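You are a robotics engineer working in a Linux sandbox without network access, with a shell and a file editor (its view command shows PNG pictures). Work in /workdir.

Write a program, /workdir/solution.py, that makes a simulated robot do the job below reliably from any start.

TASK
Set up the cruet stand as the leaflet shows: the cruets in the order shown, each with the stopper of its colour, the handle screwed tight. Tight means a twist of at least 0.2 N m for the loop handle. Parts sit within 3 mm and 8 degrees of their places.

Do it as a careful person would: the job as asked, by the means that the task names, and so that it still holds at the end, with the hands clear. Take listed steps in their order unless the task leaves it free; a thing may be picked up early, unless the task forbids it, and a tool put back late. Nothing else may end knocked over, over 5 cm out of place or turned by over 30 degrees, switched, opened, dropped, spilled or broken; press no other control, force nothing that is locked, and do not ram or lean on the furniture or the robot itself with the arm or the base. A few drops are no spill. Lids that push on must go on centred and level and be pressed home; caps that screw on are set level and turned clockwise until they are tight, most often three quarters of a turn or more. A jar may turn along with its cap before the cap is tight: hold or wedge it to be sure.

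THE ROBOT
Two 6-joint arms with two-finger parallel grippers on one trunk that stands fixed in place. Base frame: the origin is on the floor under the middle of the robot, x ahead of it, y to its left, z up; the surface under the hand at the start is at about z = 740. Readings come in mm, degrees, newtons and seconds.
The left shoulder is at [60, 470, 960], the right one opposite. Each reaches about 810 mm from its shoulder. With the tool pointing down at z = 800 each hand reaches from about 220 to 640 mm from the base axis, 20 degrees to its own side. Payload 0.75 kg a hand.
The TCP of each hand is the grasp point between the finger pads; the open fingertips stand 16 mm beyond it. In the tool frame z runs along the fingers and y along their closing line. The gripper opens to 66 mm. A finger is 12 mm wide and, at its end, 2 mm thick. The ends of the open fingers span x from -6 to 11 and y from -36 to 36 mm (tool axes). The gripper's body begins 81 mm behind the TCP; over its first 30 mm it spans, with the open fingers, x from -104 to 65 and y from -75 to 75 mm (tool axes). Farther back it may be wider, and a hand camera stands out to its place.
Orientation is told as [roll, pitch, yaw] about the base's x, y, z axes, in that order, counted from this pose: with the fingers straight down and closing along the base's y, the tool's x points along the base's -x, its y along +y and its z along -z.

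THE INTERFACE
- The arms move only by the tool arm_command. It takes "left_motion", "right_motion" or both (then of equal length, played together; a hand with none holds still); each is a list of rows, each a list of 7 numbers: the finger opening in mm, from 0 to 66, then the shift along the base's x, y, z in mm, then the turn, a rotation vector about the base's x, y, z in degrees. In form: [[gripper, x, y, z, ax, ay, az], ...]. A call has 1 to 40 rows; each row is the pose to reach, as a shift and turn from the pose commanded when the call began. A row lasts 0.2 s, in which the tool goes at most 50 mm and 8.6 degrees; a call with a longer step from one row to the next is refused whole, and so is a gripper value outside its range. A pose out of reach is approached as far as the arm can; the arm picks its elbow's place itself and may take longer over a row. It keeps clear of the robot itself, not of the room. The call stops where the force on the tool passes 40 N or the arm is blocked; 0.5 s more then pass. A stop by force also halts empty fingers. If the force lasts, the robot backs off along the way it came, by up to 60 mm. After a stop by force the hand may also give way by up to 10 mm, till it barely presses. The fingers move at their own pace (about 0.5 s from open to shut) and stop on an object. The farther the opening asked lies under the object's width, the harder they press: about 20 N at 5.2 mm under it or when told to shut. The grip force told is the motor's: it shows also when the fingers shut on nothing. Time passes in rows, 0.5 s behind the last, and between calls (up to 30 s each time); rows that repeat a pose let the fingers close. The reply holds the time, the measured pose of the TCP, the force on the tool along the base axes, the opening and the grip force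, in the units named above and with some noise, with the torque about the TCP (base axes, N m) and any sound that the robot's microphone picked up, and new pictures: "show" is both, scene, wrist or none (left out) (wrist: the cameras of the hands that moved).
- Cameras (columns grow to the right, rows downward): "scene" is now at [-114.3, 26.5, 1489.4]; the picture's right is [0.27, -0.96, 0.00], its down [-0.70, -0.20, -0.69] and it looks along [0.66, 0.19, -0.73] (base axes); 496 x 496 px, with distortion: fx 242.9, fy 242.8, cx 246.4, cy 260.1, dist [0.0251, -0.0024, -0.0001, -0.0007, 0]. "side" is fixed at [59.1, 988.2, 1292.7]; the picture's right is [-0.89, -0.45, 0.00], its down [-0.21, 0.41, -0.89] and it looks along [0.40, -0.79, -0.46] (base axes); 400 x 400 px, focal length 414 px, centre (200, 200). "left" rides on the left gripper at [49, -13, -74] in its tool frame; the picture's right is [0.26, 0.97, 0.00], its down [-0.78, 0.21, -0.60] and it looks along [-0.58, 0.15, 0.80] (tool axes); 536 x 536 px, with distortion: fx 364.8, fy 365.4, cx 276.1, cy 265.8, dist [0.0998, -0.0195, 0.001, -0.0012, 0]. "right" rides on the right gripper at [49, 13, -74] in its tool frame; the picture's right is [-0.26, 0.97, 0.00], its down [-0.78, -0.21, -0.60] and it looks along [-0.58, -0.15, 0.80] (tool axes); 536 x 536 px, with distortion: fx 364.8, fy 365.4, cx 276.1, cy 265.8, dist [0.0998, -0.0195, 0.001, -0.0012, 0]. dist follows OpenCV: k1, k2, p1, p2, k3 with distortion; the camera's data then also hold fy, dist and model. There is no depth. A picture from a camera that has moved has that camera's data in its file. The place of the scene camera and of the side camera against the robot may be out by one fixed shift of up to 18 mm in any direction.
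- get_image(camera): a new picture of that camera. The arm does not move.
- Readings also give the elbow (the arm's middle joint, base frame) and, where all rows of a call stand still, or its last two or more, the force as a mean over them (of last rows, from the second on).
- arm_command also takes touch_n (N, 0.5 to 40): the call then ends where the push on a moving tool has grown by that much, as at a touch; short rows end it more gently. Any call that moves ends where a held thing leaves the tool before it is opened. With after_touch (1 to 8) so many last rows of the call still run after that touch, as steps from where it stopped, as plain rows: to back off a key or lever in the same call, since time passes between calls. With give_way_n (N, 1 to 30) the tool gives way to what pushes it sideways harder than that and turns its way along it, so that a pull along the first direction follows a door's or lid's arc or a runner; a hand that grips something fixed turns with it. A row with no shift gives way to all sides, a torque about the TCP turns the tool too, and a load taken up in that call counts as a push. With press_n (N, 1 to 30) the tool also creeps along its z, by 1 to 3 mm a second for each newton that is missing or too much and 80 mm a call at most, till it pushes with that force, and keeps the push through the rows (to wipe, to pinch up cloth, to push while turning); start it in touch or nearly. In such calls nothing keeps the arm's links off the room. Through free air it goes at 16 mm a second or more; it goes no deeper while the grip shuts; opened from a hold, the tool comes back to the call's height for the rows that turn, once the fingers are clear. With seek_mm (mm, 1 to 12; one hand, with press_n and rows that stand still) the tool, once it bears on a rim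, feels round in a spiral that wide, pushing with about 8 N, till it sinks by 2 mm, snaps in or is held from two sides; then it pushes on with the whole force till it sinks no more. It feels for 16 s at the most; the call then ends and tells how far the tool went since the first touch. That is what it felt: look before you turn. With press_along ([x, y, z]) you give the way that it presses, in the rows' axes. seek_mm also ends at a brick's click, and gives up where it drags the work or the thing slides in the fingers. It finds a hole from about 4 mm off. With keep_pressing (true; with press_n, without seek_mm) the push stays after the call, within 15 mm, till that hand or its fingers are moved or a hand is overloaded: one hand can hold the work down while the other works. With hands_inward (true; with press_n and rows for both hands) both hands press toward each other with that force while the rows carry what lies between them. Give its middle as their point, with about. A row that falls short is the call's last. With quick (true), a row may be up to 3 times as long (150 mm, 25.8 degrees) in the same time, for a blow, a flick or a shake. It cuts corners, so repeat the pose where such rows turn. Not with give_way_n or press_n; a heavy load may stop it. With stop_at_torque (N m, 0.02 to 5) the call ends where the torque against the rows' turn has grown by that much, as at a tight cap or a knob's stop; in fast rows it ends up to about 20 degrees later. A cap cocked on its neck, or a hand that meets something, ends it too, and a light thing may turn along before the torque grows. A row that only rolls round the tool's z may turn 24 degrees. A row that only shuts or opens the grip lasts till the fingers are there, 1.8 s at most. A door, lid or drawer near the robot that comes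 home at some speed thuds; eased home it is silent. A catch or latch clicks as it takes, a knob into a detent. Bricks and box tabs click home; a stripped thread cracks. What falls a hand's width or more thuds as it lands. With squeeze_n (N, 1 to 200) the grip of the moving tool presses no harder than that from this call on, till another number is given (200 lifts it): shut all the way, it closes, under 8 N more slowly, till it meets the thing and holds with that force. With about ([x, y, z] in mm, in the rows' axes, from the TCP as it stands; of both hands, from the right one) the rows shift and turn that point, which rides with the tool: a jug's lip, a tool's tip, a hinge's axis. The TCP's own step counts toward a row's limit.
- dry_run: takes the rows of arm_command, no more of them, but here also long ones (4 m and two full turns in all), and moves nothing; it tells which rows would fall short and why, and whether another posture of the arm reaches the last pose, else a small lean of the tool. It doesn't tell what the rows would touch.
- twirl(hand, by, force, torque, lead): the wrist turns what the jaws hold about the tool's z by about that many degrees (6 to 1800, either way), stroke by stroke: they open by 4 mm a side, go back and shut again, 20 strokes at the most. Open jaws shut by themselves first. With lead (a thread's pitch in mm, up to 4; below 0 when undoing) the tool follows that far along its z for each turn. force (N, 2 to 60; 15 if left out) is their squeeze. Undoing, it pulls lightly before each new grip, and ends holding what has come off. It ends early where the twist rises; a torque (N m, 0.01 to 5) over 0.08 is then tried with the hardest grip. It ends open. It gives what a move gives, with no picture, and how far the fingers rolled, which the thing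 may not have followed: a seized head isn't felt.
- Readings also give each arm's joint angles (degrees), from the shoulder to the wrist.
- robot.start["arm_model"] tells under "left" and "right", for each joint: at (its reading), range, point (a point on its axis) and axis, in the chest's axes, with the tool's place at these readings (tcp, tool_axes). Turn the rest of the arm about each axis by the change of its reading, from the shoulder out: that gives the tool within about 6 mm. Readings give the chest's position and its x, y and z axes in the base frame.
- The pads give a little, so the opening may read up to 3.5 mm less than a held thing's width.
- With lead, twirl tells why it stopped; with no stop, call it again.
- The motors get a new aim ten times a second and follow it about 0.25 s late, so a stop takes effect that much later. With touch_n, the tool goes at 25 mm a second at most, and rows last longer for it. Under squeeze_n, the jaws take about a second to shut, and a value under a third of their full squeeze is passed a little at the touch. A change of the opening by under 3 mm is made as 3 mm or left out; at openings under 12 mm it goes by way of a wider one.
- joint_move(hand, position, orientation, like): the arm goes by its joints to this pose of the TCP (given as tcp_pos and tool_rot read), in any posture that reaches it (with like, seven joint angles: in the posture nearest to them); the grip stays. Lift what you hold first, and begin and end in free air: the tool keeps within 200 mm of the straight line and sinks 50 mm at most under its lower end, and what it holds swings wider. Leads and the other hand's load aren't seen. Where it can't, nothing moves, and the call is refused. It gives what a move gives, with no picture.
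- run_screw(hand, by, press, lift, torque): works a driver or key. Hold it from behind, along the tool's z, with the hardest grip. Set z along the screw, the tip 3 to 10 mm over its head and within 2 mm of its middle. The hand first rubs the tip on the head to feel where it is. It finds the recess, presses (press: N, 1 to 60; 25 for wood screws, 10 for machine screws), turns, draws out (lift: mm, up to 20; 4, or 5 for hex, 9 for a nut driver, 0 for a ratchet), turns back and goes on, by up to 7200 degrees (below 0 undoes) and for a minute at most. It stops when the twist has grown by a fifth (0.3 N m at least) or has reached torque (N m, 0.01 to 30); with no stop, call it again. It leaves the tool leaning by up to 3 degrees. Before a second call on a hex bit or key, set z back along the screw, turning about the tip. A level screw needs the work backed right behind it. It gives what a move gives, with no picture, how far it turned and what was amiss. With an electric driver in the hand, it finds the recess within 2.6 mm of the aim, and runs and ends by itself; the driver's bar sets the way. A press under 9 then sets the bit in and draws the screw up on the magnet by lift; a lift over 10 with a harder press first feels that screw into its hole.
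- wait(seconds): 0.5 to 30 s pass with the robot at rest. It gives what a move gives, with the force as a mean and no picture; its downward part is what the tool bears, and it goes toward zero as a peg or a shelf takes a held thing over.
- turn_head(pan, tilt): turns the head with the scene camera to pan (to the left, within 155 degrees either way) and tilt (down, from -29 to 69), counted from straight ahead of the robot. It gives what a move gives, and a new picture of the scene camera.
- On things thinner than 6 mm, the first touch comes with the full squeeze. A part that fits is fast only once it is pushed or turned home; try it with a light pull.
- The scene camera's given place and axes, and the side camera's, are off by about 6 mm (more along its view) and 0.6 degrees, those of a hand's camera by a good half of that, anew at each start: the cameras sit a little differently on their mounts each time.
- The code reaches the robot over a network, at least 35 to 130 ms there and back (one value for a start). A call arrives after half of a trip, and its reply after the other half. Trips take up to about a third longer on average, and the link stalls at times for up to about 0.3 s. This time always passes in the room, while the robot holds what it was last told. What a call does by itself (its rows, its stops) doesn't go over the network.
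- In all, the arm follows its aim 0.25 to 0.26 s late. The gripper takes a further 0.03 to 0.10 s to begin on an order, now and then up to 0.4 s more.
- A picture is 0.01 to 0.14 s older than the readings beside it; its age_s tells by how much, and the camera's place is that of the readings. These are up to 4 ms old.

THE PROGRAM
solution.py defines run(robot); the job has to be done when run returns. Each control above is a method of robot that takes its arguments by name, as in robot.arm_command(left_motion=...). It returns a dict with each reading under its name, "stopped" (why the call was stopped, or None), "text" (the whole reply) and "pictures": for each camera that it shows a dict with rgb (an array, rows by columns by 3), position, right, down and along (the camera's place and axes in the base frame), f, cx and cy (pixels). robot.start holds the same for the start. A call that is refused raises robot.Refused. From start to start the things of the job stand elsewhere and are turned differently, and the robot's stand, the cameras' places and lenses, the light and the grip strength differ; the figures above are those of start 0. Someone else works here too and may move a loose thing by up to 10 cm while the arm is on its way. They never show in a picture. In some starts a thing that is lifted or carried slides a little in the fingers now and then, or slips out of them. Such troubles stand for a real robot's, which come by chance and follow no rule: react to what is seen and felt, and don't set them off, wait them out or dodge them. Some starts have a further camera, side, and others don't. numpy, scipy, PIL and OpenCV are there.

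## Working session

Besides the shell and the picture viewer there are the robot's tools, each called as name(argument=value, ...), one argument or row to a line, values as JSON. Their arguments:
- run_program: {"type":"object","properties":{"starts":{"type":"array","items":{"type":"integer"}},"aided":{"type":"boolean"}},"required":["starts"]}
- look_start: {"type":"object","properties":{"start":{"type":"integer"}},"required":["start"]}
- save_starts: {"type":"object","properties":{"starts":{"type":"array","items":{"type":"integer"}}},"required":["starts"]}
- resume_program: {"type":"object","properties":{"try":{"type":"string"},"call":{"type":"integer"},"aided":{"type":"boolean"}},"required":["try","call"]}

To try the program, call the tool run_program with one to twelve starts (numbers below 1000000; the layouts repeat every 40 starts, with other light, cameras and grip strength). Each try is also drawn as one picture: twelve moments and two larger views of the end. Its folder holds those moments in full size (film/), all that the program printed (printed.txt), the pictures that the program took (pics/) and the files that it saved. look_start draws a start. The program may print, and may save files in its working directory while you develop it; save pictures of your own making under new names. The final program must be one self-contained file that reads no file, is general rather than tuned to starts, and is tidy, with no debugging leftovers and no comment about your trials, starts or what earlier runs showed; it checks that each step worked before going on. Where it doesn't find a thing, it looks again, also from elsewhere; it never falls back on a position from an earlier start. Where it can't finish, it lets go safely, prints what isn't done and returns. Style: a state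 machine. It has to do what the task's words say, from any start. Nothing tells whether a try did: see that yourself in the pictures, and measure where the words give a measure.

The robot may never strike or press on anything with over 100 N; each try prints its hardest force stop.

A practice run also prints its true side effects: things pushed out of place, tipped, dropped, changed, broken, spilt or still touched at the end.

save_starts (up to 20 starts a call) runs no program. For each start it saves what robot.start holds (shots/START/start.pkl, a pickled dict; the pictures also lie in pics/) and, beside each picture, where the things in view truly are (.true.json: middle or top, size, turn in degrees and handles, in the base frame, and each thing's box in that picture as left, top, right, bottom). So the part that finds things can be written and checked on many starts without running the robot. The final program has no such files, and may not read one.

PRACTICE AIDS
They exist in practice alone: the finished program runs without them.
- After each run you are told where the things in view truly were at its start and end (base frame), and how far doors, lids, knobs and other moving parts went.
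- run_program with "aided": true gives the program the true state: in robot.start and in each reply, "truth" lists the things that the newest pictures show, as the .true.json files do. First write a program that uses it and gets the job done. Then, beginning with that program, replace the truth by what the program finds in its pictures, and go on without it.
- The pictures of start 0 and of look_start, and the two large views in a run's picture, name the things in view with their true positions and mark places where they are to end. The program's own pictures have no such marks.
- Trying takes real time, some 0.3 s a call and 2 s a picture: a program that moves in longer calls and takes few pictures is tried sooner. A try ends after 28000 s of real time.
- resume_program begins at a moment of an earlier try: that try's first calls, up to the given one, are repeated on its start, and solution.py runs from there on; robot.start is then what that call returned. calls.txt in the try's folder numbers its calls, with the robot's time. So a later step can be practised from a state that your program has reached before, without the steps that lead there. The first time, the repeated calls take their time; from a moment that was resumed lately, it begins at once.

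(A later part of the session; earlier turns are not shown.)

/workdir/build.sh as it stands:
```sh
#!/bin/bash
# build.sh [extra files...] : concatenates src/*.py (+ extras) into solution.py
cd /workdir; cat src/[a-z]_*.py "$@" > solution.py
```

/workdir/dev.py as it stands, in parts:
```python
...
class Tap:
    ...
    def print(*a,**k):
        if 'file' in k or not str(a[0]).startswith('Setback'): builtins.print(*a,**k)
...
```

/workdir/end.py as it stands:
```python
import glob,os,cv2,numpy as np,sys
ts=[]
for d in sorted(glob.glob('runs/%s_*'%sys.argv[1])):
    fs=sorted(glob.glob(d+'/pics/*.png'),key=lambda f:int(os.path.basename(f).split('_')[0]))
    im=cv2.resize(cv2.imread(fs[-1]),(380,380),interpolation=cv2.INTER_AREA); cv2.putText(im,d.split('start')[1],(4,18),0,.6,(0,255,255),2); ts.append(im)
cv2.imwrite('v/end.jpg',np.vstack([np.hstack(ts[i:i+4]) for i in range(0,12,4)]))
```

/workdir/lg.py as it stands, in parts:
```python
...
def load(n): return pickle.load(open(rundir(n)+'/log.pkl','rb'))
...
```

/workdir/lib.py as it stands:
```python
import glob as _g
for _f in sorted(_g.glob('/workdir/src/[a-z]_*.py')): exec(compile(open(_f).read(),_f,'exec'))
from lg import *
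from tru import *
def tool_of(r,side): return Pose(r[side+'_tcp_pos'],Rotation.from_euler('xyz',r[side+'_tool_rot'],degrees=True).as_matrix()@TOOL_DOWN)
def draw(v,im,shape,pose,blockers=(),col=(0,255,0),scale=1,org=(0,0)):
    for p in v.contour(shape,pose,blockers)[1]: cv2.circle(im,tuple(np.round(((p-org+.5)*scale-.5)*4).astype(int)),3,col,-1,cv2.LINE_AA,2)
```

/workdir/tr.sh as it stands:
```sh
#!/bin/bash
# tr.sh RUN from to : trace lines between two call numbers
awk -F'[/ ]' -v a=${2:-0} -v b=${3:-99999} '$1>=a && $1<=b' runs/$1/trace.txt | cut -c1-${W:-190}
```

View /workdir/v/a.jpg

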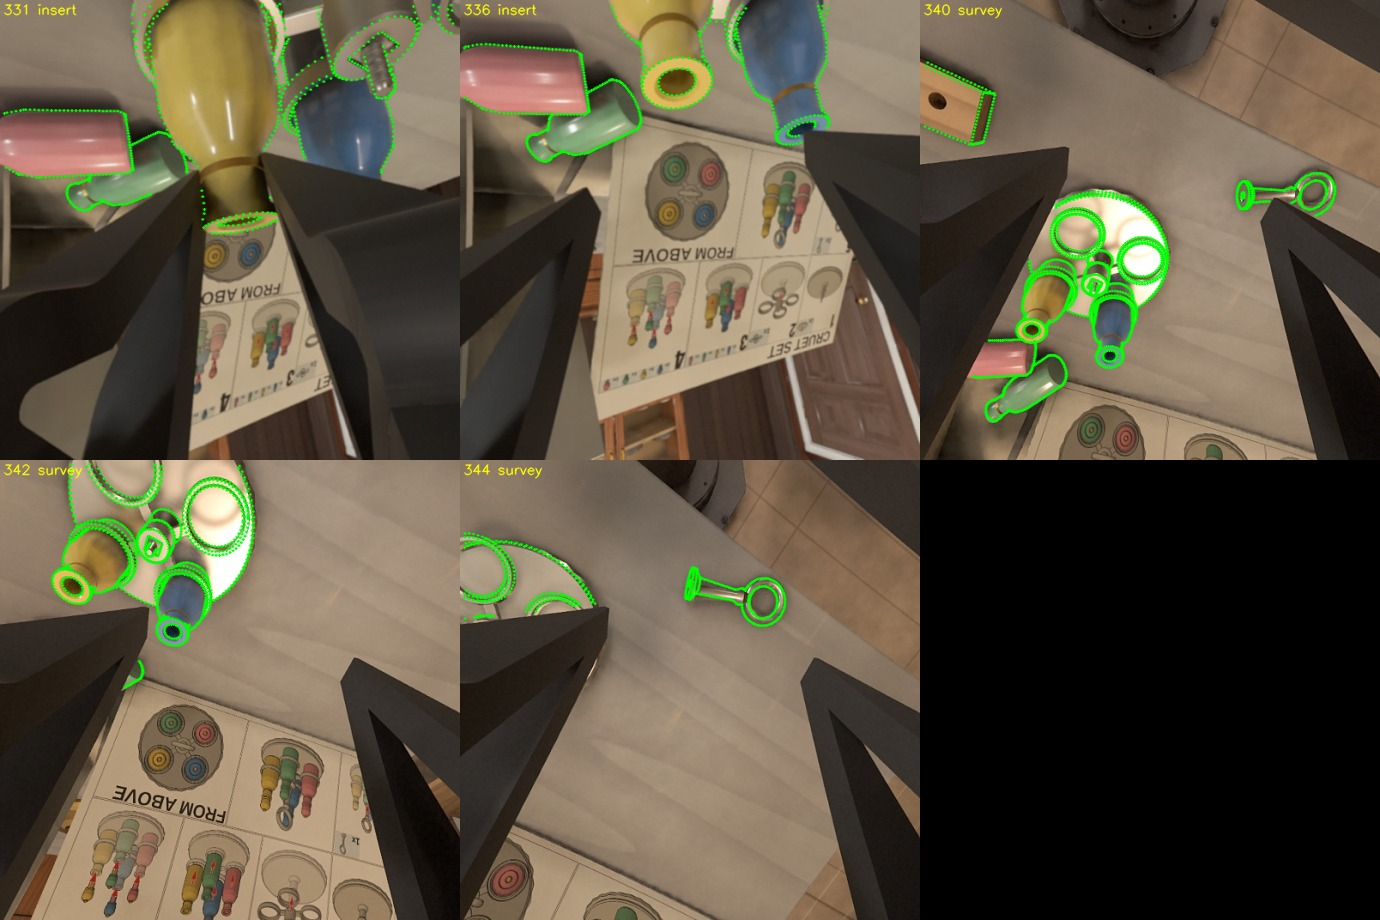

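```bash
cd /workdir; cat > q1.py <<'E'
from vw import *
for run,a,b in(('050_start893',279,290),('050_start891',333,361),('050_start891',124,136)):
    G=pickle.load(open(f'runs/{run}/log.pkl','rb')); print(run); out=[]
    for i in range(a,b+1):
        n,k,r=G['calls'][i-1]; side='left' if 'left_motion' in k or k.get('hand')=='left' else 'right'
        out.append('%d:%s w%d%s%s'%(i,np.round(r[side+'_tcp_pos']).astype(int),r[side+'_gripper_width'],' P' if k.get('show') else '',' STOP' if r['stopped'] else ''))
    print('; '.join(out))
E
python3 q1.py;  python3 vw.py 050_start893 279 291 460; cp v/a.jpg v/b.jpg;  python3 vw.py 050_start891 333 361 460; python3 -c "
import cv2,numpy as np
a,b=cv2.imread('v/b.jpg'),cv2.imread('v/a.jpg'); w=min(a.shape[1],b.shape[1]); cv2.imwrite('v/a.jpg',np.vstack([a[:460,:w],b[:460,:w]]))"
```

```text
050_start893
279:[443 -26 858] w66; 280:[443 -26 858] w66 P; 281:[443 -25 793] w66; 282:[444 -26 793] w66 P; 283:[452 -25 795] w32; 284:[450 -22 789] w32; 285:[453 -13 767] w31 STOP; 286:[453 -13 768] w31; 287:[460 -12 780] w32; 288:[459 -15 776] w32; 289:[460 -15 772] w32; 290:[460 -16 772] w32 P
050_start891
333:[500 -81 855] w65; 334:[500 -81 855] w65 P; 335:[505 -80 796] w65; 336:[505 -81 795] w65 P; 337:[507 -83 783] w32; 338:[510 -82 785] w32; 339:[521 -82 766] w32; 340:[521 -82 766] w32 P; 341:[522 -80 766] w32; 342:[523 -80 766] w19; 343:[523 -79 803] w19; 344:[523 -79 803] w19 P; 345:[520 -81 866] w19; 346:[444 -70 869] w19; 347:[445 -70 806] w19; 348:[445 -70 806] w19 P; 349:[446 -71 775] w19; 350:[447 -70 767] w19; 351:[446 -70 767] w19; 352:[445 -70 766] w32; 353:[444 -72 808] w32; 354:[444 -71 810] w65; 355:[444 -71 811] w65 P; 356:[444 -72 870] w65; 357:[ 374 -443 1018] w65; 358:[441 -78 873] w65; 359:[441 -79 873] w65 P; 360:[441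 -79 812] w65; 361:[441 -79 811] w65 P
050_start891
124:[454  -2 854] w65; 125:[453  -2 854] w65 P; 126:[454  -5 796] w65; 127:[453  -5 796] w65 P; 128:[458  -4 784] w32; 129:[459  -4 785] w32; 130:[460  -6 787] w32; 131:[467 -13 766] w32; 132:[467 -13 766] w32 P; 133:[469 -13 766] w32; 134:[470 -13 766] w20; 135:[471 -14 806] w20; 136:[471 -14 806] w20 P
```

View /workdir/v/a.jpg

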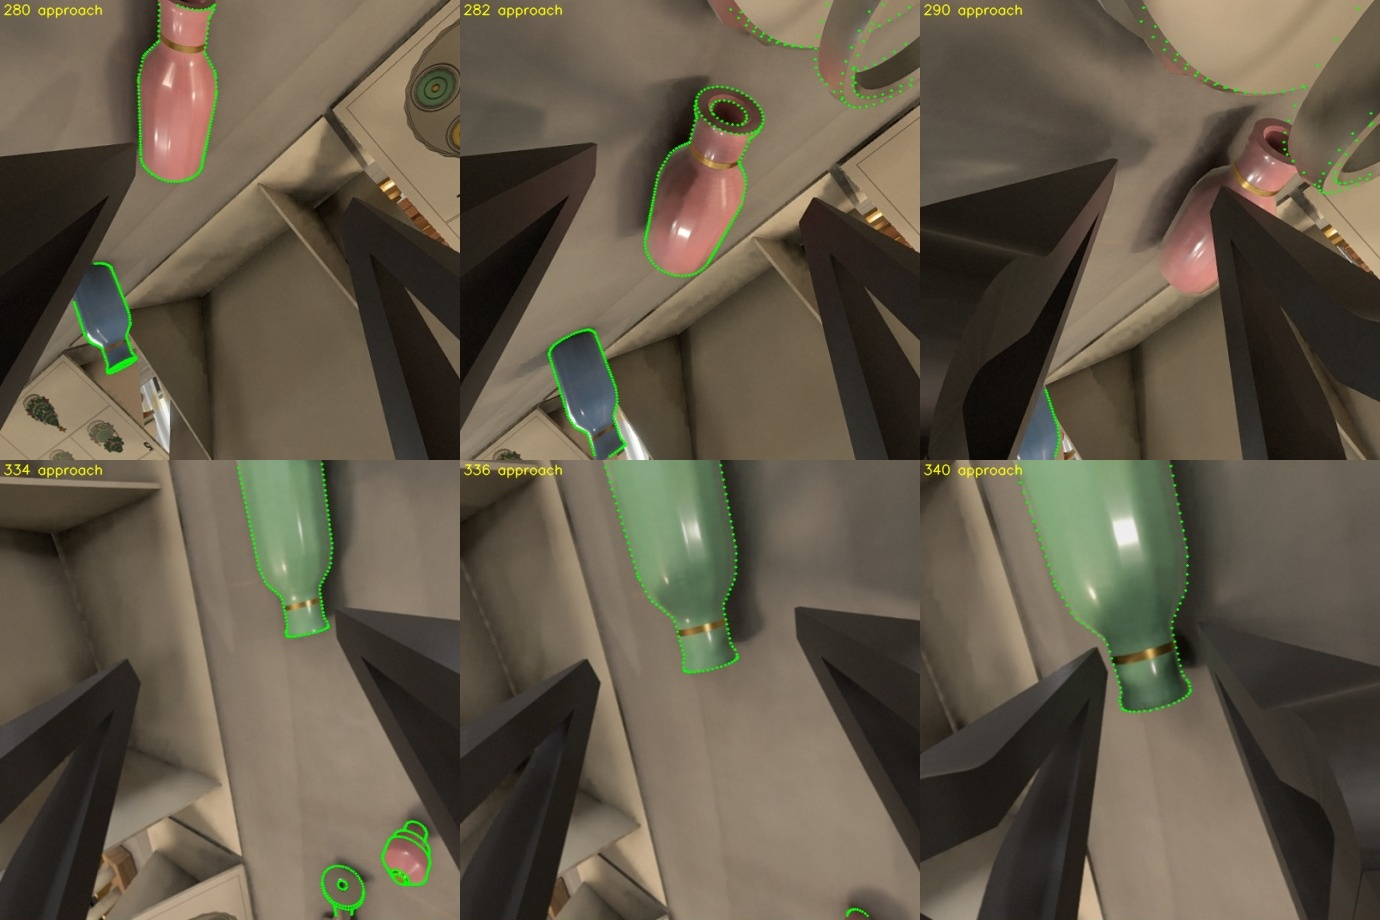

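```bash
cd /workdir; ./tr.sh 050_start886 365 575 | sed 's/ to None None//' | cut -c1-150; cat > q1.py <<'E'
from vw import *
run,a,b=sys.argv[1],int(sys.argv[2]),int(sys.argv[3])
G=pickle.load(open(f'runs/{run}/log.pkl','rb')); out=[]
for i in range(a,b+1):
    n,k,r=G['calls'][i-1]; side='left' if 'left_motion' in k or k.get('hand')=='left' else 'right'
    out.append('%d:%s%s%s'%(i,np.round(r[side+'_tcp_pos']).astype(int),' P' if k.get('show') else '',' STOP' if r['stopped'] else ''))
print('; '.join(out)); print(r[side+'_joint angles'])
E
python3 q1.py 050_start886 370 400
```

```text
365/108    press yellow cruet [ 0.  -0.3 25.2] [-0.3 -1.6  0.7]
372/110    after T[480, 145] y-99 t0 z756 [478.  140.6 805.4] True stand T[447, 177] y-90 t0 z740 ([445.3 173.2 740.1] 90.17)
372/110 == MOVE pink cruet right 78.50 30 roll 0  75 cost 7.13 from [ 538.2 -185.5  790. ]  to [328.  92. 740.] False T[546, -180] y58 t0 z740
400/113 -- withdraw T[545, -180] y57 t0 z740
401/113 == MOVE pink cruet right 78.50 20 roll 0  60 cost 7.18 from [ 538.9 -185.4  790. ]  to [328.  92. 740.] False T[545, -180] y57 t0 z740
437/116 -- withdraw T[545, -180] y57 t0 z740
438/116 == MOVE pink cruet right 78.50 40 roll 0  90 cost 7.47 from [ 538.5 -185.3  790.1]  to [336.  84. 740.] False T[545, -180] y57 t0 z740
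475/119 -- withdraw T[545, -180] y56 t0 z740
476/119 -- survey 
497/129    find pink cruet ([ 537. -185.  740.] False)
497/129 == MOVE pink cruet right 78.50 -48 roll 0  150 cost 7.77 from [ 536.9 -185.1  790. ]  to [328.  92. 740.] False T[545, -180] y56 t0 z740
526/132 -- withdraw T[545, -180] y56 t0 z740
527/132 == MOVE pink cruet right 78.50 48 roll 0  90 cost 7.91 from [ 537.6 -184.5  790. ]  to [328.  92. 740.] False T[545, -180] y56 t0 z740
549/135 -- withdraw T[545, -180] y56 t0 z740
550/135 == MOVE pink cruet right 78.50 -20 roll 0  150 cost 8.35 from [ 537.9 -185.2  789.9]  to [404.  36. 740.] False T[545, -180] y56 t0 z740
370:[486 153 898]; 371:[486 153 898] P; 372:[485 153 955]; 373:[ 366  441 1020]; 374:[ 548 -182  928]; 375:[ 548 -182  928] P; 376:[ 552 -180  878]; 377:[ 552 -180  877] P; 378:[ 547 -185  864]; 379:[ 544 -182  862]; 380:[ 544 -182  862]; 381:[ 545 -184  861]; 382:[ 548 -185  831]; 383:[ 547 -183  830]; 384:[ 546 -183  830] P; 385:[ 543 -185  830]; 386:[ 541 -187  816]; 387:[ 546 -185  838]; 388:[ 541 -187  816]; 389:[ 541 -183  846]; 390:[ 546 -183  831]; 391:[ 548 -183  851]; 392:[ 543 -186  829]; 393:[ 544 -187  846]; 394:[ 541 -188  822]; 395:[ 545 -184  849]; 396:[ 541 -185  827]; 397:[ 546 -186  846]; 398:[ 542 -187  824]; 399:[ 546 -186  850]; 400:[ 542 -185  828]
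[22.8, 38.5, 0.0, 83.0, 33.6, 42.8, -73.2]
```

```bash
cd /workdir; grep -hcE "MOVE.*roll -?[123]" runs/050_*/trace.txt | paste -sd+ | bc; ./build.sh; cp solution.py final_051.py; awk 'length>120' solution.py; grep -c "pickle\|truth\|open(" solution.py; wc -l solution.py; python3 -m pyflakes solution.py 2>&1 | head; diff final_046.py solution.py | grep '^>' | cut -c1-125
```

```text
0
2250 solution.py
python3.13: No module named pyflakes
>         self.margin, self.last_resorts, self.lost, self.dice = 4.0, {}, False, np.random.default_rng(0)
> STOP_COST, MAKESHIFT_COST, FAILURE_COST = 6.0, 4.0, 2.5
>     In the part's frame, pose is the tool's before the fingers close, and hold is the tool's after that.
>     A makeshift grasp only serves to lay a lying part down in a better place."""
>         self.skew, self.roll, self.makeshift, self.aligns = 0, 0, False, True
>         self.skew, self.makeshift, self.aligns, self.seating_cost = skew, True, kind != "stopper", np.inf
>     def rolled(self, kind, roll):
>         """Turns the grasp about the axis of a lying part, so that the hand leans away from what is beside it."""
>         self.roll, self.makeshift, self.seating_cost = roll, True, np.inf
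>         self.pose = Pose(R=rot_axis(2, roll)) @ self.pose
>         self.hold = self.pose if kind == "handle" else self.hold  # the others are round
>         return self
> 
> LAST_RESORTS = {kind: [Grasp(*hold, side * pitch).rolled(kind, roll)
>                        for hold in holds for pitch in (50, 70, 90, 115) for side in (1, -1)
>                        for roll in (0, slight, -slight, steep, -steep)]
>                 for kind, holds, slight, steep in (
>                     ("cruet", [(78.5, 11, 19.7, 32), (40, 10, 37, 50), (15, 10, 37, 50)], 20, 35),
>                     ("stopper", [(26, 12, 19.2, 30), (9, 13, 10.6, 22)], 15, 28),
>                     ("handle", [(42, 12.5, 11.5, 24), (25, 12, 13, 26)], 15, 25))}
> def drawn_back(tool, height):
>     """The tool pose about so high over this one. A leaning hand first backs off with the thing between its fingers."""
>     closing = tool.R[:, 1]
>     return tool.shifted(height * UP - min(height, 40) * closing[2] * closing)
> 
> 
>         self.tight, self.roomy, self.last_resorts = self.grown(scene.margin), self.grown(16), scene.last_resorts
>         def cost(tool):
>             leaning = grasp.roll and abs(grasp.roll) / 15 + self.crowding(drawn_back(tool, 40)(hand_points(66)))
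>             return self.tool_cost(arm, tool, grasp.opening) + leaning
> 
>         return min((cost(grasp.at(spun(thing.pose, spin))), spin) for spin in spins(thing.kind, thing.pose))
>     grasps = GRASPS[thing.kind] + terrain.last_resorts.get(thing.kind, [])
>              for arm in arms for grasp in grasps if is_lying(thing.pose) or not grasp.makeshift}
>     prices = {hold: cost + FAILURE_COST * thing.failed_holds[hold] for hold, (cost, _) in picks.items()}
>     spare = sorted((hold for hold in picks if hold[1].makeshift and prices[hold] < np.inf), key=prices.get)[:20]
>     holds = [hold for hold in picks if not hold[1].makeshift] + spare
>     makeshift = np.array([grasp.makeshift for _, grasp in holds])
>                          if is_lying(pose) or not grasp.makeshift else np.inf for arm, grasp in holds])
>     first = np.array([prices[hold] for hold in holds]) + MAKESHIFT_COST * makeshift
>             by_stop = table + (table + onward)[:, ~makeshift].min(1, keepdims=True) + STOP_COST
>         self.arm, self.move = self.arms[0], None
>         scene.map_table(shots)
>         scene.lost = False
>         for scene.last_resorts, scene.margin in itertools.product(({}, LAST_RESORTS), (4.0, 0.0)):
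>         self.travel(arm, drawn_back(planned, LIFT))
>         arm.go(drawn_back(move.tool(), 40))
>         arm.go(drawn_back(planned, 28), 6)
>         arm.settle(drawn_back(planned, 26), within=1.2, height_within=6)
>         held = spun(thing.pose, self.move.spin + grasp.roll * (thing is not self.handle))
>         terrain, widths = Terrain(self.scene), () if move.grasp.roll else (66, 54)  # a low finger would meet the table
>         opening = next((wide for wide in widths if not terrain.strikes(arm.pose(hand_points(wide + 8)))), 0)
bash: bc: command not found
```

run_program(
  starts=[1001,1003,1006,1010,1014,1018,1021,1024,1027,1030,1033,1037],
)

```text
start 1001: the program ran to its end; ended at 1278 s after 752 calls; force stops 0; side effects: none; picture: runs/051_start1001/film.png
truly, at the start (base frame, mm): cruet stand middle [568.0, 199.0, 778.0], turned 105.0 degrees; ring frame middle [553.0, 413.0, 751.0], turned -153.0 degrees; pink cruet middle [415.0, -117.0, 785.0], turned -141.0 degrees; pink stopper middle [429.0, 179.0, 759.0], turned 169.0 degrees; green cruet middle [658.0, -130.0, 785.0], turned 109.0 degrees; green stopper middle [405.0, 92.0, 759.0], turned -111.0 degrees; yellow cruet middle [398.0, -206.0, 785.0], turned 20.0 degrees; yellow stopper middle [608.0, -201.0, 759.0], turned -135.0 degrees; blue cruet middle [571.0, 53.0, 785.0], turned 170.0 degrees; blue stopper middle [554.0, -150.0, 750.0], turned -91.0 degrees; loop handle middle [386.0, 323.0, 749.0], turned 15.0 degrees; drilled stopper block middle [502.0, -73.0, 752.0], turned -89.0 degrees
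truly, at the end (base frame, mm): cruet stand middle [533.0, 227.0, 778.0], turned 107.0 degrees; ring frame middle [533.0, 227.0, 793.0], turned -165.0 degrees; pink cruet middle [493.0, 250.0, 801.0], turned -38.0 degrees; pink stopper middle [492.0, 250.0, 851.0], turned 92.0 degrees; green cruet middle [509.0, 187.0, 801.0], turned 111.0 degrees; green stopper middle [509.0, 187.0, 851.0], turned -155.0 degrees; yellow cruet middle [573.0, 204.0, 801.0], turned 155.0 degrees; yellow stopper middle [573.0, 204.0, 851.0], turned -167.0 degrees; blue cruet middle [556.0, 268.0, 801.0], turned -111.0 degrees; blue stopper middle [556.0, 268.0, 851.0], turned 61.0 degrees; loop handle middle [533.0, 227.0, 855.0], turned 21.0 degrees; medium tree tier middle [460.0, -550.0, 769.0], turned -79.0 degrees; large tree tier middle [550.0, -390.0, 770.0], turned -79.0 degrees; pointed tree top middle [610.0, -550.0, 771.0], turned -79.0 degrees
Setback: the blue stopper and its seat can't be made out
The handle took a twist of 0.37 N m.
The cruet stand is set up.

start 1003: the program ran to its end; ended at 987 s after 562 calls; force stops 0; side effects: none; picture: runs/051_start1003/film.png
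truly, at the start (base frame, mm): cruet stand middle [509.0, 10.0, 778.0], turned 84.0 degrees; ring frame middle [495.0, 201.0, 751.0], turned 141.0 degrees; pink cruet middle [567.0, -270.0, 785.0], turned -89.0 degrees; pink stopper middle [355.0, -41.0, 759.0], turned -75.0 degrees; green cruet middle [566.0, -150.0, 785.0], turned 41.0 degrees; green stopper middle [498.0, -266.0, 759.0], turned -26.0 degrees; yellow cruet middle [553.0, -365.0, 785.0], turned -33.0 degrees; yellow stopper middle [288.0, -326.0, 759.0], turned 53.0 degrees; blue cruet middle [443.0, -334.0, 785.0], turned 13.0 degrees; blue stopper middle [289.0, -278.0, 759.0], turned 116.0 degrees; loop handle middle [345.0, 256.0, 749.0], turned 163.0 degrees; drilled stopper block middle [345.0, -225.0, 752.0], turned -90.0 degrees; large tree tier middle [450.0, -540.0, 770.0], turned -79.0 degrees; cruet leaflet middle [724.0, 229.0, 873.0], turned -90.0 degrees
truly, at the end (base frame, mm): cruet stand middle [382.0, 83.0, 778.0], turned 88.0 degrees; ring frame middle [382.0, 83.0, 793.0], turned -1.0 degrees; pink cruet middle [349.0, 116.0, 801.0], turned 9.0 degrees; pink stopper middle [349.0, 117.0, 851.0], turned -136.0 degrees; green cruet middle [349.0, 51.0, 801.0], turned 55.0 degrees; green stopper middle [348.0, 51.0, 851.0], turned -56.0 degrees; yellow cruet middle [415.0, 49.0, 801.0], turned 114.0 degrees; yellow stopper middle [415.0, 49.0, 851.0], turned -30.0 degrees; blue cruet middle [416.0, 115.0, 801.0], turned 143.0 degrees; blue stopper middle [416.0, 116.0, 851.0], turned -114.0 degrees; loop handle middle [382.0, 83.0, 855.0], turned 177.0 degrees; large tree tier middle [450.0, -540.0, 770.0], turned -79.0 degrees; drilled stopper block middle [345.0, -225.0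, 752.0], turned -90.0 degrees; medium tree tier middle [360.0, -700.0, 769.0], turned -79.0 degrees; pointed tree top middle [510.0, -700.0, 771.0], turned -79.0 degrees; tree leaflet middle [724.0, -631.0, 873.0], turned -90.0 degrees
Setback: the right arm was stopped: stopped in row 4 (right hand): the held thing left the tool; the commanded pose is now the measured one
The handle took a twist of 0.45 N m.
The cruet stand is set up.

start 1006: the program ran to its end; ended at 1344 s after 764 calls; force stops 0; side effects: none; picture: runs/051_start1006/film.png
truly, at the start (base frame, mm): cruet stand middle [416.0, 114.0, 778.0], turned -92.0 degrees; ring frame middle [408.0, 378.0, 751.0], turned -78.0 degrees; pink cruet middle [546.0, -180.0, 785.0], turned 58.0 degrees; pink stopper middle [266.0, -41.0, 759.0], turned 104.0 degrees; green cruet middle [550.0, 141.0, 785.0], turned -32.0 degrees; green stopper middle [487.0, -290.0, 759.0], turned 64.0 degrees; yellow cruet middle [294.0, -159.0, 785.0], turned 70.0 degrees; yellow stopper middle [300.0, 17.0, 759.0], turned -79.0 degrees; blue cruet middle [300.0, 119.0, 785.0], turned -78.0 degrees; blue stopper middle [349.0, -25.0, 750.0], turned 2.0 degrees; loop handle middle [535.0, -28.0, 749.0], turned -118.0 degrees; drilled stopper block middle [365.0, -152.0, 752.0], turned -88.0 degrees; large tree tier middle [450.0, -440.0, 770.0], turned -79.0 degrees; candelabra leaflet middle [726.0, -99.0, 873.0], turned 90.0 degrees
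truly, at the end (base frame, mm): cruet stand middle [416.0, 114.0, 778.0], turned -92.0 degrees; ring frame middle [416.0, 114.0, 793.0], turned 85.0 degrees; pink cruet middle [386.0, 150.0, 801.0], turned 153.0 degrees; pink stopper middle [386.0, 150.0, 851.0], turned -167.0 degrees; green cruet middle [380.0, 84.0, 801.0], turned -93.0 degrees; green stopper middle [381.0, 84.0, 851.0], turned 168.0 degrees; yellow cruet middle [446.0, 78.0, 801.0], turned 56.0 degrees; yellow stopper middle [447.0, 78.0, 851.0], turned -106.0 degrees; blue cruet middle [451.0, 145.0, 801.0], turned -33.0 degrees; blue stopper middle [452.0, 144.0, 851.0], turned 152.0 degrees; loop handle middle [416.0, 114.0, 855.0], turned 168.0 degrees; large tree tier middle [450.0, -440.0, 770.0], turned -79.0 degrees; medium tree tier middle [360.0, -600.0, 769.0], turned -79.0 degrees; pointed tree top middle [510.0, -600.0, 771.0], turned -79.0 degrees; drilled stopper block middle [365.0, -152.0, 752.0], turned -88.0 degrees; tree leaflet middle [724.0, -531.0, 873.0], turned -90.0 degrees
The handle took a twist of 0.44 N m.
The cruet stand is set up.

start 1010: the program ran to its end; ended at 1171 s after 682 calls; force stops 0; side effects: none; picture: runs/051_start1010/film.png
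truly, at the start (base frame, mm): cruet stand middle [477.0, 71.0, 778.0], turned -3.0 degrees; ring frame middle [403.0, 296.0, 751.0], turned -60.0 degrees; pink cruet middle [321.0, 65.0, 785.0], turned 75.0 degrees; pink stopper middle [478.0, -170.0, 759.0], turned 86.0 degrees; green cruet middle [546.0, 247.0, 785.0], turned 114.0 degrees; green stopper middle [470.0, -40.0, 759.0], turned 141.0 degrees; yellow cruet middle [341.0, -302.0, 785.0], turned -5.0 degrees; yellow stopper middle [430.0, -195.0, 759.0], turned 78.0 degrees; blue cruet middle [535.0, -50.0, 785.0], turned 114.0 degrees; blue stopper middle [554.0, -157.0, 759.0], turned -127.0 degrees; loop handle middle [293.0, 269.0, 749.0], turned -153.0 degrees; drilled stopper block middle [345.0, -125.0, 752.0], turned -90.0 degrees; candelabra leaflet middle [726.0, -99.0, 873.0], turned 90.0 degrees; large tree tier middle [450.0, -440.0, 770.0], turned -79.0 degrees
truly, at the end (base frame, mm): cruet stand middle [458.0, 140.0, 778.0], turned -6.0 degrees; ring frame middle [458.0, 140.0, 793.0], turned -9.0 degrees; pink cruet middle [430.0, 178.0, 801.0], turned 99.0 degrees; pink stopper middle [430.0, 178.0, 851.0], turned 51.0 degrees; green cruet middle [421.0, 113.0, 801.0], turned 93.0 degrees; green stopper middle [420.0, 113.0, 851.0], turned -180.0 degrees; yellow cruet middle [485.0, 102.0, 801.0], turned -41.0 degrees; yellow stopper middle [485.0, 102.0, 851.0], turned 102.0 degrees; blue cruet middle [496.0, 168.0, 801.0], turned 70.0 degrees; blue stopper middle [496.0, 167.0, 851.0], turned 50.0 degrees; loop handle middle [458.0, 140.0, 855.0], turned -177.0 degrees; large tree tier middle [450.0, -440.0, 770.0], turned -79.0 degrees; medium tree tier middle [360.0, -600.0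, 769.0], turned -79.0 degrees; pointed tree top middle [510.0, -600.0, 771.0], turned -79.0 degrees; cruet leaflet middle [712.0, 333.0, 873.0], turned -90.0 degrees; drilled stopper block middle [345.0, -125.0, 752.0], turned -90.0 degrees
The handle took a twist of 0.45 N m.
The cruet stand is set up.

start 1014: the program ran to its end; ended at 620 s after 357 calls; force stops 0; side effects: cs cruet pink on the floor; picture: runs/051_start1014/film.png
truly, at the start (base frame, mm): cruet stand middle [414.0, 161.0, 778.0], turned 134.0 degrees; ring frame middle [529.0, 388.0, 751.0], turned 113.0 degrees; pink cruet middle [273.0, -7.0, 785.0], turned 63.0 degrees; pink stopper middle [518.0, -155.0, 759.0], turned 74.0 degrees; green cruet middle [578.0, -31.0, 785.0], turned 148.0 degrees; green stopper middle [451.0, -155.0, 759.0], turned -68.0 degrees; yellow cruet middle [540.0, -217.0, 785.0], turned -145.0 degrees; yellow stopper middle [503.0, 17.0, 759.0], turned 110.0 degrees; blue cruet middle [581.0, -143.0, 785.0], turned 90.0 degrees; blue stopper middle [586.0, 139.0, 759.0], turned -95.0 degrees; loop handle middle [398.0, 405.0, 749.0], turned -170.0 degrees; medium tree tier middle [360.0, -550.0, 769.0], turned -79.0 degrees; pointed tree top middle [510.0, -550.0, 771.0], turned -79.0 degrees; large tree tier middle [450.0, -390.0, 770.0], turned -79.0 degrees; drilled stopper block middle [345.0, -75.0, 752.0], turned -90.0 degrees; tree leaflet middle [724.0, -481.0, 873.0], turned -90.0 degrees
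truly, at the end (base frame, mm): cruet stand middle [461.0, 110.0, 778.0], turned 135.0 degrees; ring frame middle [461.0, 110.0, 793.0], turned 132.0 degrees; pink cruet middle [556.0, -428.0, 19.0], turned -55.0 degrees; pink stopper middle [518.0, -155.0, 759.0], turned 74.0 degrees; green cruet middle [458.0, 63.0, 801.0], turned -150.0 degrees; green stopper middle [451.0, -155.0, 759.0], turned -68.0 degrees; yellow cruet middle [540.0, -217.0, 785.0], turned -145.0 degrees; yellow stopper middle [503.0, 17.0, 759.0], turned 110.0 degrees; blue cruet middle [581.0, -143.0, 785.0], turned 90.0 degrees; blue stopper middle [586.0, 139.0, 759.0], turned -95.0 degrees; loop handle middle [398.0, 405.0, 749.0], turned -170.0 degrees; large tree tier middle [450.0, -390.0, 770.0], turned -79.0 degrees; medium tree tier middle [360.0, -550.0, 769.0], turned -79.0 degrees; pointed tree top middle [510.0, -550.0, 771.0], turned -79.0 degrees; tree leaflet middle [724.0, -481.0, 873.0], turned -90.0 degrees; cruet leaflet middle [724.0, 379.0, 873.0], turned -90.0 degrees
Setback: the left arm was stopped: stopped in row 6 (left hand): the held thing left the tool; the commanded pose is now the measured one
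Not done: the blue cruet is not in its place; the yellow cruet is not in its place; the pink cruet is not in its place; the blue stopper is not in its place; the yellow stopper is not in its place; the green stopper is not in its place; the pink stopper is not in its place; the handle is not in its place; the handle is not tight

start 1018: the program ran to its end; ended at 966 s after 552 calls; force stops 0; side effects: none; picture: runs/051_start1018/film.png
truly, at the start (base frame, mm): cruet stand middle [461.0, -5.0, 778.0], turned 74.0 degrees; ring frame middle [468.0, 229.0, 751.0], turned 98.0 degrees; pink cruet middle [461.0, -352.0, 785.0], turned -43.0 degrees; pink stopper middle [283.0, -335.0, 759.0], turned -122.0 degrees; green cruet middle [417.0, -250.0, 785.0], turned 68.0 degrees; green stopper middle [334.0, 24.0, 759.0], turned -89.0 degrees; yellow cruet middle [375.0, -398.0, 785.0], turned 128.0 degrees; yellow stopper middle [468.0, -160.0, 759.0], turned 134.0 degrees; blue cruet middle [559.0, -260.0, 785.0], turned -130.0 degrees; blue stopper middle [552.0, -189.0, 759.0], turned -9.0 degrees; loop handle middle [315.0, 196.0, 749.0], turned -83.0 degrees; drilled stopper block middle [345.0, -225.0, 752.0], turned -90.0 degrees; large tree tier middle [450.0, -540.0, 770.0], turned -79.0 degrees; candelabra leaflet middle [726.0, -199.0, 873.0], turned 90.0 degrees; cruet leaflet middle [724.0, 229.0, 873.0], turned -90.0 degrees
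truly, at the end (base frame, mm): cruet stand middle [434.0, 60.0, 778.0], turned 76.0 degrees; ring frame middle [433.0, 61.0, 793.0], turned 164.0 degrees; pink cruet middle [410.0, 101.0, 801.0], turned 62.0 degrees; pink stopper middle [410.0, 101.0, 851.0], turned -152.0 degrees; green cruet middle [392.0, 38.0, 801.0], turned 158.0 degrees; green stopper middle [393.0, 38.0, 851.0], turned -134.0 degrees; yellow cruet middle [456.0, 19.0, 801.0], turned -97.0 degrees; yellow stopper middle [456.0, 19.0, 851.0], turned -136.0 degrees; blue cruet middle [475.0, 84.0, 801.0], turned -130.0 degrees; blue stopper middle [475.0, 84.0, 851.0], turned 80.0 degrees; loop handle middle [434.0, 60.0, 855.0], turned -159.0 degrees; large tree tier middle [450.0, -540.0, 770.0], turned -79.0 degrees; drilled stopper block middle [345.0, -225.0, 752.0], turned -90.0 degrees; medium tree tier middle [360.0, -700.0, 769.0], turned -79.0 degrees; pointed tree top middle [510.0, -700.0, 771.0], turned -79.0 degrees; tree leaflet middle [723.0, -631.0, 873.0], turned -90.0 degrees
Setback: the blue cruet did not go home
The handle took a twist of 0.38 N m.
The cruet stand is set up.

start 1021: the program ran to its end; ended at 1054 s after 613 calls; force stops 0; side effects: none; picture: runs/051_start1021/film.png
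truly, at the start (base frame, mm): cruet stand middle [487.0, 90.0, 778.0], turned -90.0 degrees; ring frame middle [533.0, 288.0, 751.0], turned -170.0 degrees; pink cruet middle [482.0, -319.0, 785.0], turned -155.0 degrees; pink stopper middle [355.0, -39.0, 759.0], turned 52.0 degrees; green cruet middle [476.0, -130.0, 785.0], turned 26.0 degrees; green stopper middle [389.0, -286.0, 759.0], turned 149.0 degrees; yellow cruet middle [623.0, -97.0, 785.0], turned 23.0 degrees; yellow stopper middle [555.0, -178.0, 759.0], turned 107.0 degrees; blue cruet middle [494.0, -58.0, 785.0], turned -155.0 degrees; blue stopper middle [339.0, 6.0, 759.0], turned 171.0 degrees; loop handle middle [379.0, 238.0, 749.0], turned -143.0 degrees; drilled stopper block middle [395.0, -175.0, 752.0], turned -90.0 degrees; cruet leaflet middle [774.0, 279.0, 873.0], turned -90.0 degrees
truly, at the end (base frame, mm): cruet stand middle [441.0, 83.0, 778.0], turned -91.0 degrees; ring frame middle [441.0, 83.0, 793.0], turned 178.0 degrees; pink cruet middle [409.0, 117.0, 801.0], turned 158.0 degrees; pink stopper middle [408.0, 117.0, 851.0], turned 22.0 degrees; green cruet middle [407.0, 52.0, 801.0], turned -57.0 degrees; green stopper middle [407.0, 52.0, 851.0], turned -92.0 degrees; yellow cruet middle [473.0, 49.0, 801.0], turned 85.0 degrees; yellow stopper middle [474.0, 49.0, 851.0], turned 46.0 degrees; blue cruet middle [475.0, 115.0, 801.0], turned 179.0 degrees; blue stopper middle [475.0, 116.0, 851.0], turned 153.0 degrees; loop handle middle [441.0, 83.0, 855.0], turned -174.0 degrees; large tree tier middle [500.0, -490.0, 770.0], turned -79.0 degrees; medium tree tier middle [410.0, -650.0, 769.0], turned -79.0 degrees; drilled stopper block middle [395.0,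 -175.0, 752.0], turned -90.0 degrees; pointed tree top middle [560.0, -650.0, 771.0], turned -79.0 degrees
Setback: the right arm was stopped: stopped in row 14 (right hand): the held thing left the tool; the commanded pose is now the measured one
The handle took a twist of 0.36 N m.
The cruet stand is set up.

start 1024: the program ran to its end; ended at 988 s after 576 calls; force stops 0; side effects: none; picture: runs/051_start1024/film.png
truly, at the start (base frame, mm): cruet stand middle [358.0, 136.0, 778.0], turned -178.0 degrees; ring frame middle [506.0, 293.0, 751.0], turned 8.0 degrees; pink cruet middle [471.0, -34.0, 785.0], turned 92.0 degrees; pink stopper middle [410.0, 19.0, 759.0], turned 72.0 degrees; green cruet middle [565.0, -66.0, 785.0], turned 4.0 degrees; green stopper middle [477.0, -170.0, 759.0], turned 69.0 degrees; yellow cruet middle [456.0, -254.0, 785.0], turned 99.0 degrees; yellow stopper middle [578.0, 133.0, 759.0], turned -128.0 degrees; blue cruet middle [549.0, -164.0, 785.0], turned -55.0 degrees; blue stopper middle [549.0, -278.0, 759.0], turned -9.0 degrees; loop handle middle [339.0, 273.0, 749.0], turned -79.0 degrees; drilled stopper block middle [345.0, -125.0, 752.0], turned -90.0 degrees; cruet leaflet middle [724.0, 329.0, 873.0], turned -90.0 degrees; candelabra leaflet middle [726.0, -99.0, 873.0], turned 90.0 degrees
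truly, at the end (base frame, mm): cruet stand middle [358.0, 136.0, 778.0], turned -178.0 degrees; ring frame middle [358.0, 136.0, 793.0], turned 2.0 degrees; pink cruet middle [324.0, 167.0, 801.0], turned 167.0 degrees; pink stopper middle [324.0, 167.0, 851.0], turned -46.0 degrees; green cruet middle [326.0, 102.0, 801.0], turned 28.0 degrees; green stopper middle [326.0, 102.0, 851.0], turned 160.0 degrees; yellow cruet middle [393.0, 104.0, 801.0], turned -124.0 degrees; yellow stopper middle [393.0, 104.0, 851.0], turned -130.0 degrees; blue cruet middle [391.0, 170.0, 801.0], turned -3.0 degrees; blue stopper middle [391.0, 170.0, 851.0], turned 177.0 degrees; loop handle middle [358.0, 136.0, 855.0], turned 166.0 degrees; large tree tier middle [450.0, -440.0, 770.0], turned -79.0 degrees; medium tree tier middle [360.0, -600.0, 769.0], turned -79.0 degrees; pointed tree top middle [510.0, -600.0, 771.0], turned -79.0 degrees; tree leaflet middle [724.0, -531.0, 873.0], turned -90.0 degrees; drilled stopper block middle [345.0, -125.0, 752.0], turned -90.0 degrees
The handle took a twist of 0.40 N m.
The cruet stand is set up.

start 1027: the program ran to its end; ended at 956 s after 540 calls; force stops 0; side effects: none; picture: runs/051_start1027/film.png
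truly, at the start (base frame, mm): cruet stand middle [522.0, 6.0, 778.0], turned 92.0 degrees; ring frame middle [500.0, 304.0, 751.0], turned 138.0 degrees; pink cruet middle [386.0, -65.0, 785.0], turned 24.0 degrees; pink stopper middle [356.0, 113.0, 759.0], turned 67.0 degrees; green cruet middle [376.0, 12.0, 785.0], turned 96.0 degrees; green stopper middle [452.0, -413.0, 759.0], turned 16.0 degrees; yellow cruet middle [558.0, -140.0, 785.0], turned 68.0 degrees; yellow stopper middle [283.0, -208.0, 759.0], turned -151.0 degrees; blue cruet middle [492.0, -333.0, 785.0], turned -28.0 degrees; blue stopper middle [344.0, -374.0, 759.0], turned -7.0 degrees; loop handle middle [452.0, 153.0, 749.0], turned 27.0 degrees; drilled stopper block middle [345.0, -225.0, 752.0], turned -90.0 degrees; cruet leaflet middle [724.0, 229.0, 873.0], turned -90.0 degrees
truly, at the end (base frame, mm): cruet stand middle [475.0, 125.0, 778.0], turned 89.0 degrees; ring frame middle [475.0, 125.0, 793.0], turned 86.0 degrees; pink cruet middle [444.0, 160.0, 801.0], turned 79.0 degrees; pink stopper middle [444.0, 160.0, 851.0], turned -15.0 degrees; green cruet middle [440.0, 95.0, 801.0], turned 112.0 degrees; green stopper middle [440.0, 95.0, 851.0], turned 151.0 degrees; yellow cruet middle [506.0, 90.0, 801.0], turned 154.0 degrees; yellow stopper middle [506.0, 90.0, 851.0], turned -31.0 degrees; blue cruet middle [509.0, 156.0, 801.0], turned -10.0 degrees; blue stopper middle [510.0, 156.0, 851.0], turned -172.0 degrees; loop handle middle [475.0, 125.0, 855.0], turned 173.0 degrees; large tree tier middle [450.0, -540.0, 770.0], turned -79.0 degrees; drilled stopper block middle [345.0, -225.0, 752.0], turned -90.0 degrees; medium tree tier middle [360.0, -700.0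, 769.0], turned -79.0 degrees; pointed tree top middle [510.0, -700.0, 771.0], turned -79.0 degrees; cruet leaflet middle [724.0, 229.0, 873.0], turned -90.0 degrees
The handle took a twist of 0.41 N m.
The cruet stand is set up.

start 1030: the program ran to its end; ended at 844 s after 506 calls; force stops 0; side effects: none; picture: runs/051_start1030/film.png
truly, at the start (base frame, mm): cruet stand middle [450.0, 115.0, 778.0], turned -90.0 degrees; ring frame middle [512.0, 288.0, 751.0], turned 174.0 degrees; pink cruet middle [506.0, -11.0, 785.0], turned -92.0 degrees; pink stopper middle [277.0, -92.0, 759.0], turned 33.0 degrees; green cruet middle [419.0, -213.0, 785.0], turned -138.0 degrees; green stopper middle [532.0, -229.0, 759.0], turned 29.0 degrees; yellow cruet middle [441.0, -137.0, 785.0], turned -20.0 degrees; yellow stopper middle [588.0, 138.0, 759.0], turned -54.0 degrees; blue cruet middle [296.0, 44.0, 785.0], turned 68.0 degrees; blue stopper middle [339.0, 157.0, 759.0], turned -3.0 degrees; loop handle middle [355.0, 273.0, 749.0], turned 20.0 degrees; drilled stopper block middle [345.0, -125.0, 752.0], turned -90.0 degrees
truly, at the end (base frame, mm): cruet stand middle [450.0, 115.0, 778.0], turned -90.0 degrees; ring frame middle [450.0, 115.0, 793.0], turned 178.0 degrees; pink cruet middle [418.0, 149.0, 801.0], turned -29.0 degrees; pink stopper middle [418.0, 149.0, 851.0], turned 62.0 degrees; green cruet middle [416.0, 83.0, 801.0], turned -50.0 degrees; green stopper middle [417.0, 83.0, 851.0], turned 89.0 degrees; yellow cruet middle [482.0, 81.0, 801.0], turned 53.0 degrees; yellow stopper middle [482.0, 81.0, 851.0], turned -55.0 degrees; blue cruet middle [484.0, 147.0, 801.0], turned 97.0 degrees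; blue stopper middle [484.0, 147.0, 851.0], turned -93.0 degrees; loop handle middle [450.0, 115.0, 855.0], turned -176.0 degrees; large tree tier middle [450.0, -440.0, 770.0], turned -79.0 degrees; medium tree tier middle [360.0, -600.0, 769.0], turned -79.0 degrees; pointed tree top middle [510.0, -600.0, 771.0], turned -79.0 degrees; cruet leaflet middle [724.0, 329.0, 873.0], turned -90.0 degrees; tree leaflet middle [724.0, -531.0, 873.0], turned -90.0 degrees
The handle took a twist of 0.50 N m.
The cruet stand is set up.

start 1033: the program ran to its end; ended at 922 s after 540 calls; force stops 0; side effects: none; picture: runs/051_start1033/film.png
truly, at the start (base frame, mm): cruet stand middle [531.0, 37.0, 778.0], turned -88.0 degrees; ring frame middle [563.0, 244.0, 751.0], turned 61.0 degrees; pink cruet middle [616.0, -310.0, 785.0], turned -92.0 degrees; pink stopper middle [615.0, -203.0, 759.0], turned -98.0 degrees; green cruet middle [502.0, -103.0, 785.0], turned 86.0 degrees; green stopper middle [356.0, 63.0, 759.0], turned 138.0 degrees; yellow cruet middle [565.0, -139.0, 785.0], turned 38.0 degrees; yellow stopper middle [522.0, -224.0, 759.0], turned 46.0 degrees; blue cruet middle [331.0, -85.0, 785.0], turned -131.0 degrees; blue stopper middle [407.0, -19.0, 759.0], turned -41.0 degrees; loop handle middle [415.0, 246.0, 749.0], turned -44.0 degrees; drilled stopper block middle [395.0, -175.0, 752.0], turned -90.0 degrees; large tree tier middle [500.0, -490.0, 770.0], turned -79.0 degrees
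truly, at the end (base frame, mm): cruet stand middle [462.0, 112.0, 778.0], turned -89.0 degrees; ring frame middle [462.0, 112.0, 793.0], turned 2.0 degrees; pink cruet middle [428.0, 144.0, 801.0], turned 11.0 degrees; pink stopper middle [428.0, 144.0, 851.0], turned -8.0 degrees; green cruet middle [429.0, 78.0, 801.0], turned 147.0 degrees; green stopper middle [430.0, 78.0, 851.0], turned 94.0 degrees; yellow cruet middle [495.0, 80.0, 801.0], turned 131.0 degrees; yellow stopper middle [495.0, 80.0, 851.0], turned 30.0 degrees; blue cruet middle [494.0, 146.0, 801.0], turned -127.0 degrees; blue stopper middle [494.0, 146.0, 851.0], turned -116.0 degrees; loop handle middle [462.0, 112.0, 855.0], turned 172.0 degrees; large tree tier middle [500.0, -490.0, 770.0], turned -79.0 degrees; medium tree tier middle [410.0, -650.0, 769.0], turned -79.0 degrees; drilled stopper block middle [395.0, -175.0, 752.0], turned -90.0 degrees; pointed tree top middle [560.0, -650.0, 771.0], turned -79.0 degrees
The handle took a twist of 0.41 N m.
The cruet stand is set up.

start 1037: the program ran to its end; ended at 1014 s after 589 calls; force stops 0; side effects: none; picture: runs/051_start1037/film.png
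truly, at the start (base frame, mm): cruet stand middle [483.0, 97.0, 778.0], turned -84.0 degrees; ring frame middle [343.0, 351.0, 751.0], turned -177.0 degrees; pink cruet middle [568.0, -151.0, 785.0], turned -78.0 degrees; pink stopper middle [469.0, -251.0, 759.0], turned -179.0 degrees; green cruet middle [521.0, -73.0, 785.0], turned 91.0 degrees; green stopper middle [533.0, -313.0, 759.0], turned 86.0 degrees; yellow cruet middle [308.0, -300.0, 785.0], turned 103.0 degrees; yellow stopper middle [505.0, 263.0, 759.0], turned 14.0 degrees; blue cruet middle [434.0, -167.0, 785.0], turned -171.0 degrees; blue stopper middle [368.0, 43.0, 759.0], turned 44.0 degrees; loop handle middle [340.0, 220.0, 749.0], turned -178.0 degrees; drilled stopper block middle [345.0, -125.0, 752.0], turned -90.0 degrees; cruet leaflet middle [724.0, 329.0, 873.0], turned -90.0 degrees; large tree tier middle [450.0, -440.0, 770.0], turned -79.0 degrees
truly, at the end (base frame, mm): cruet stand middle [451.0, 126.0, 778.0], turned -80.0 degrees; ring frame middle [450.0, 126.0, 793.0], turned 9.0 degrees; pink cruet middle [413.0, 153.0, 801.0], turned 61.0 degrees; pink stopper middle [413.0, 153.0, 851.0], turned -39.0 degrees; green cruet middle [423.0, 88.0, 801.0], turned 142.0 degrees; green stopper middle [423.0, 88.0, 851.0], turned -153.0 degrees; yellow cruet middle [488.0, 99.0, 801.0], turned -121.0 degrees; yellow stopper middle [488.0, 99.0, 851.0], turned 59.0 degrees; blue cruet middle [478.0, 164.0, 801.0], turned 142.0 degrees; blue stopper middle [478.0, 164.0, 851.0], turned -15.0 degrees; loop handle middle [451.0, 126.0, 855.0], turned -174.0 degrees; large tree tier middle [450.0, -440.0, 770.0], turned -79.0 degrees; medium tree tier middle [360.0, -600.0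, 769.0], turned -79.0 degrees; pointed tree top middle [510.0, -600.0, 771.0], turned -79.0 degrees; tree leaflet middle [724.0, -531.0, 873.0], turned -90.0 degrees; cruet leaflet middle [724.0, 329.0, 873.0], turned -90.0 degrees
The handle took a twist of 0.39 N m.
The cruet stand is set up.
```

```bash
cd /workdir; python3 end.py 051; cmp solution.py final_051.py && echo same
```

```text
same
```

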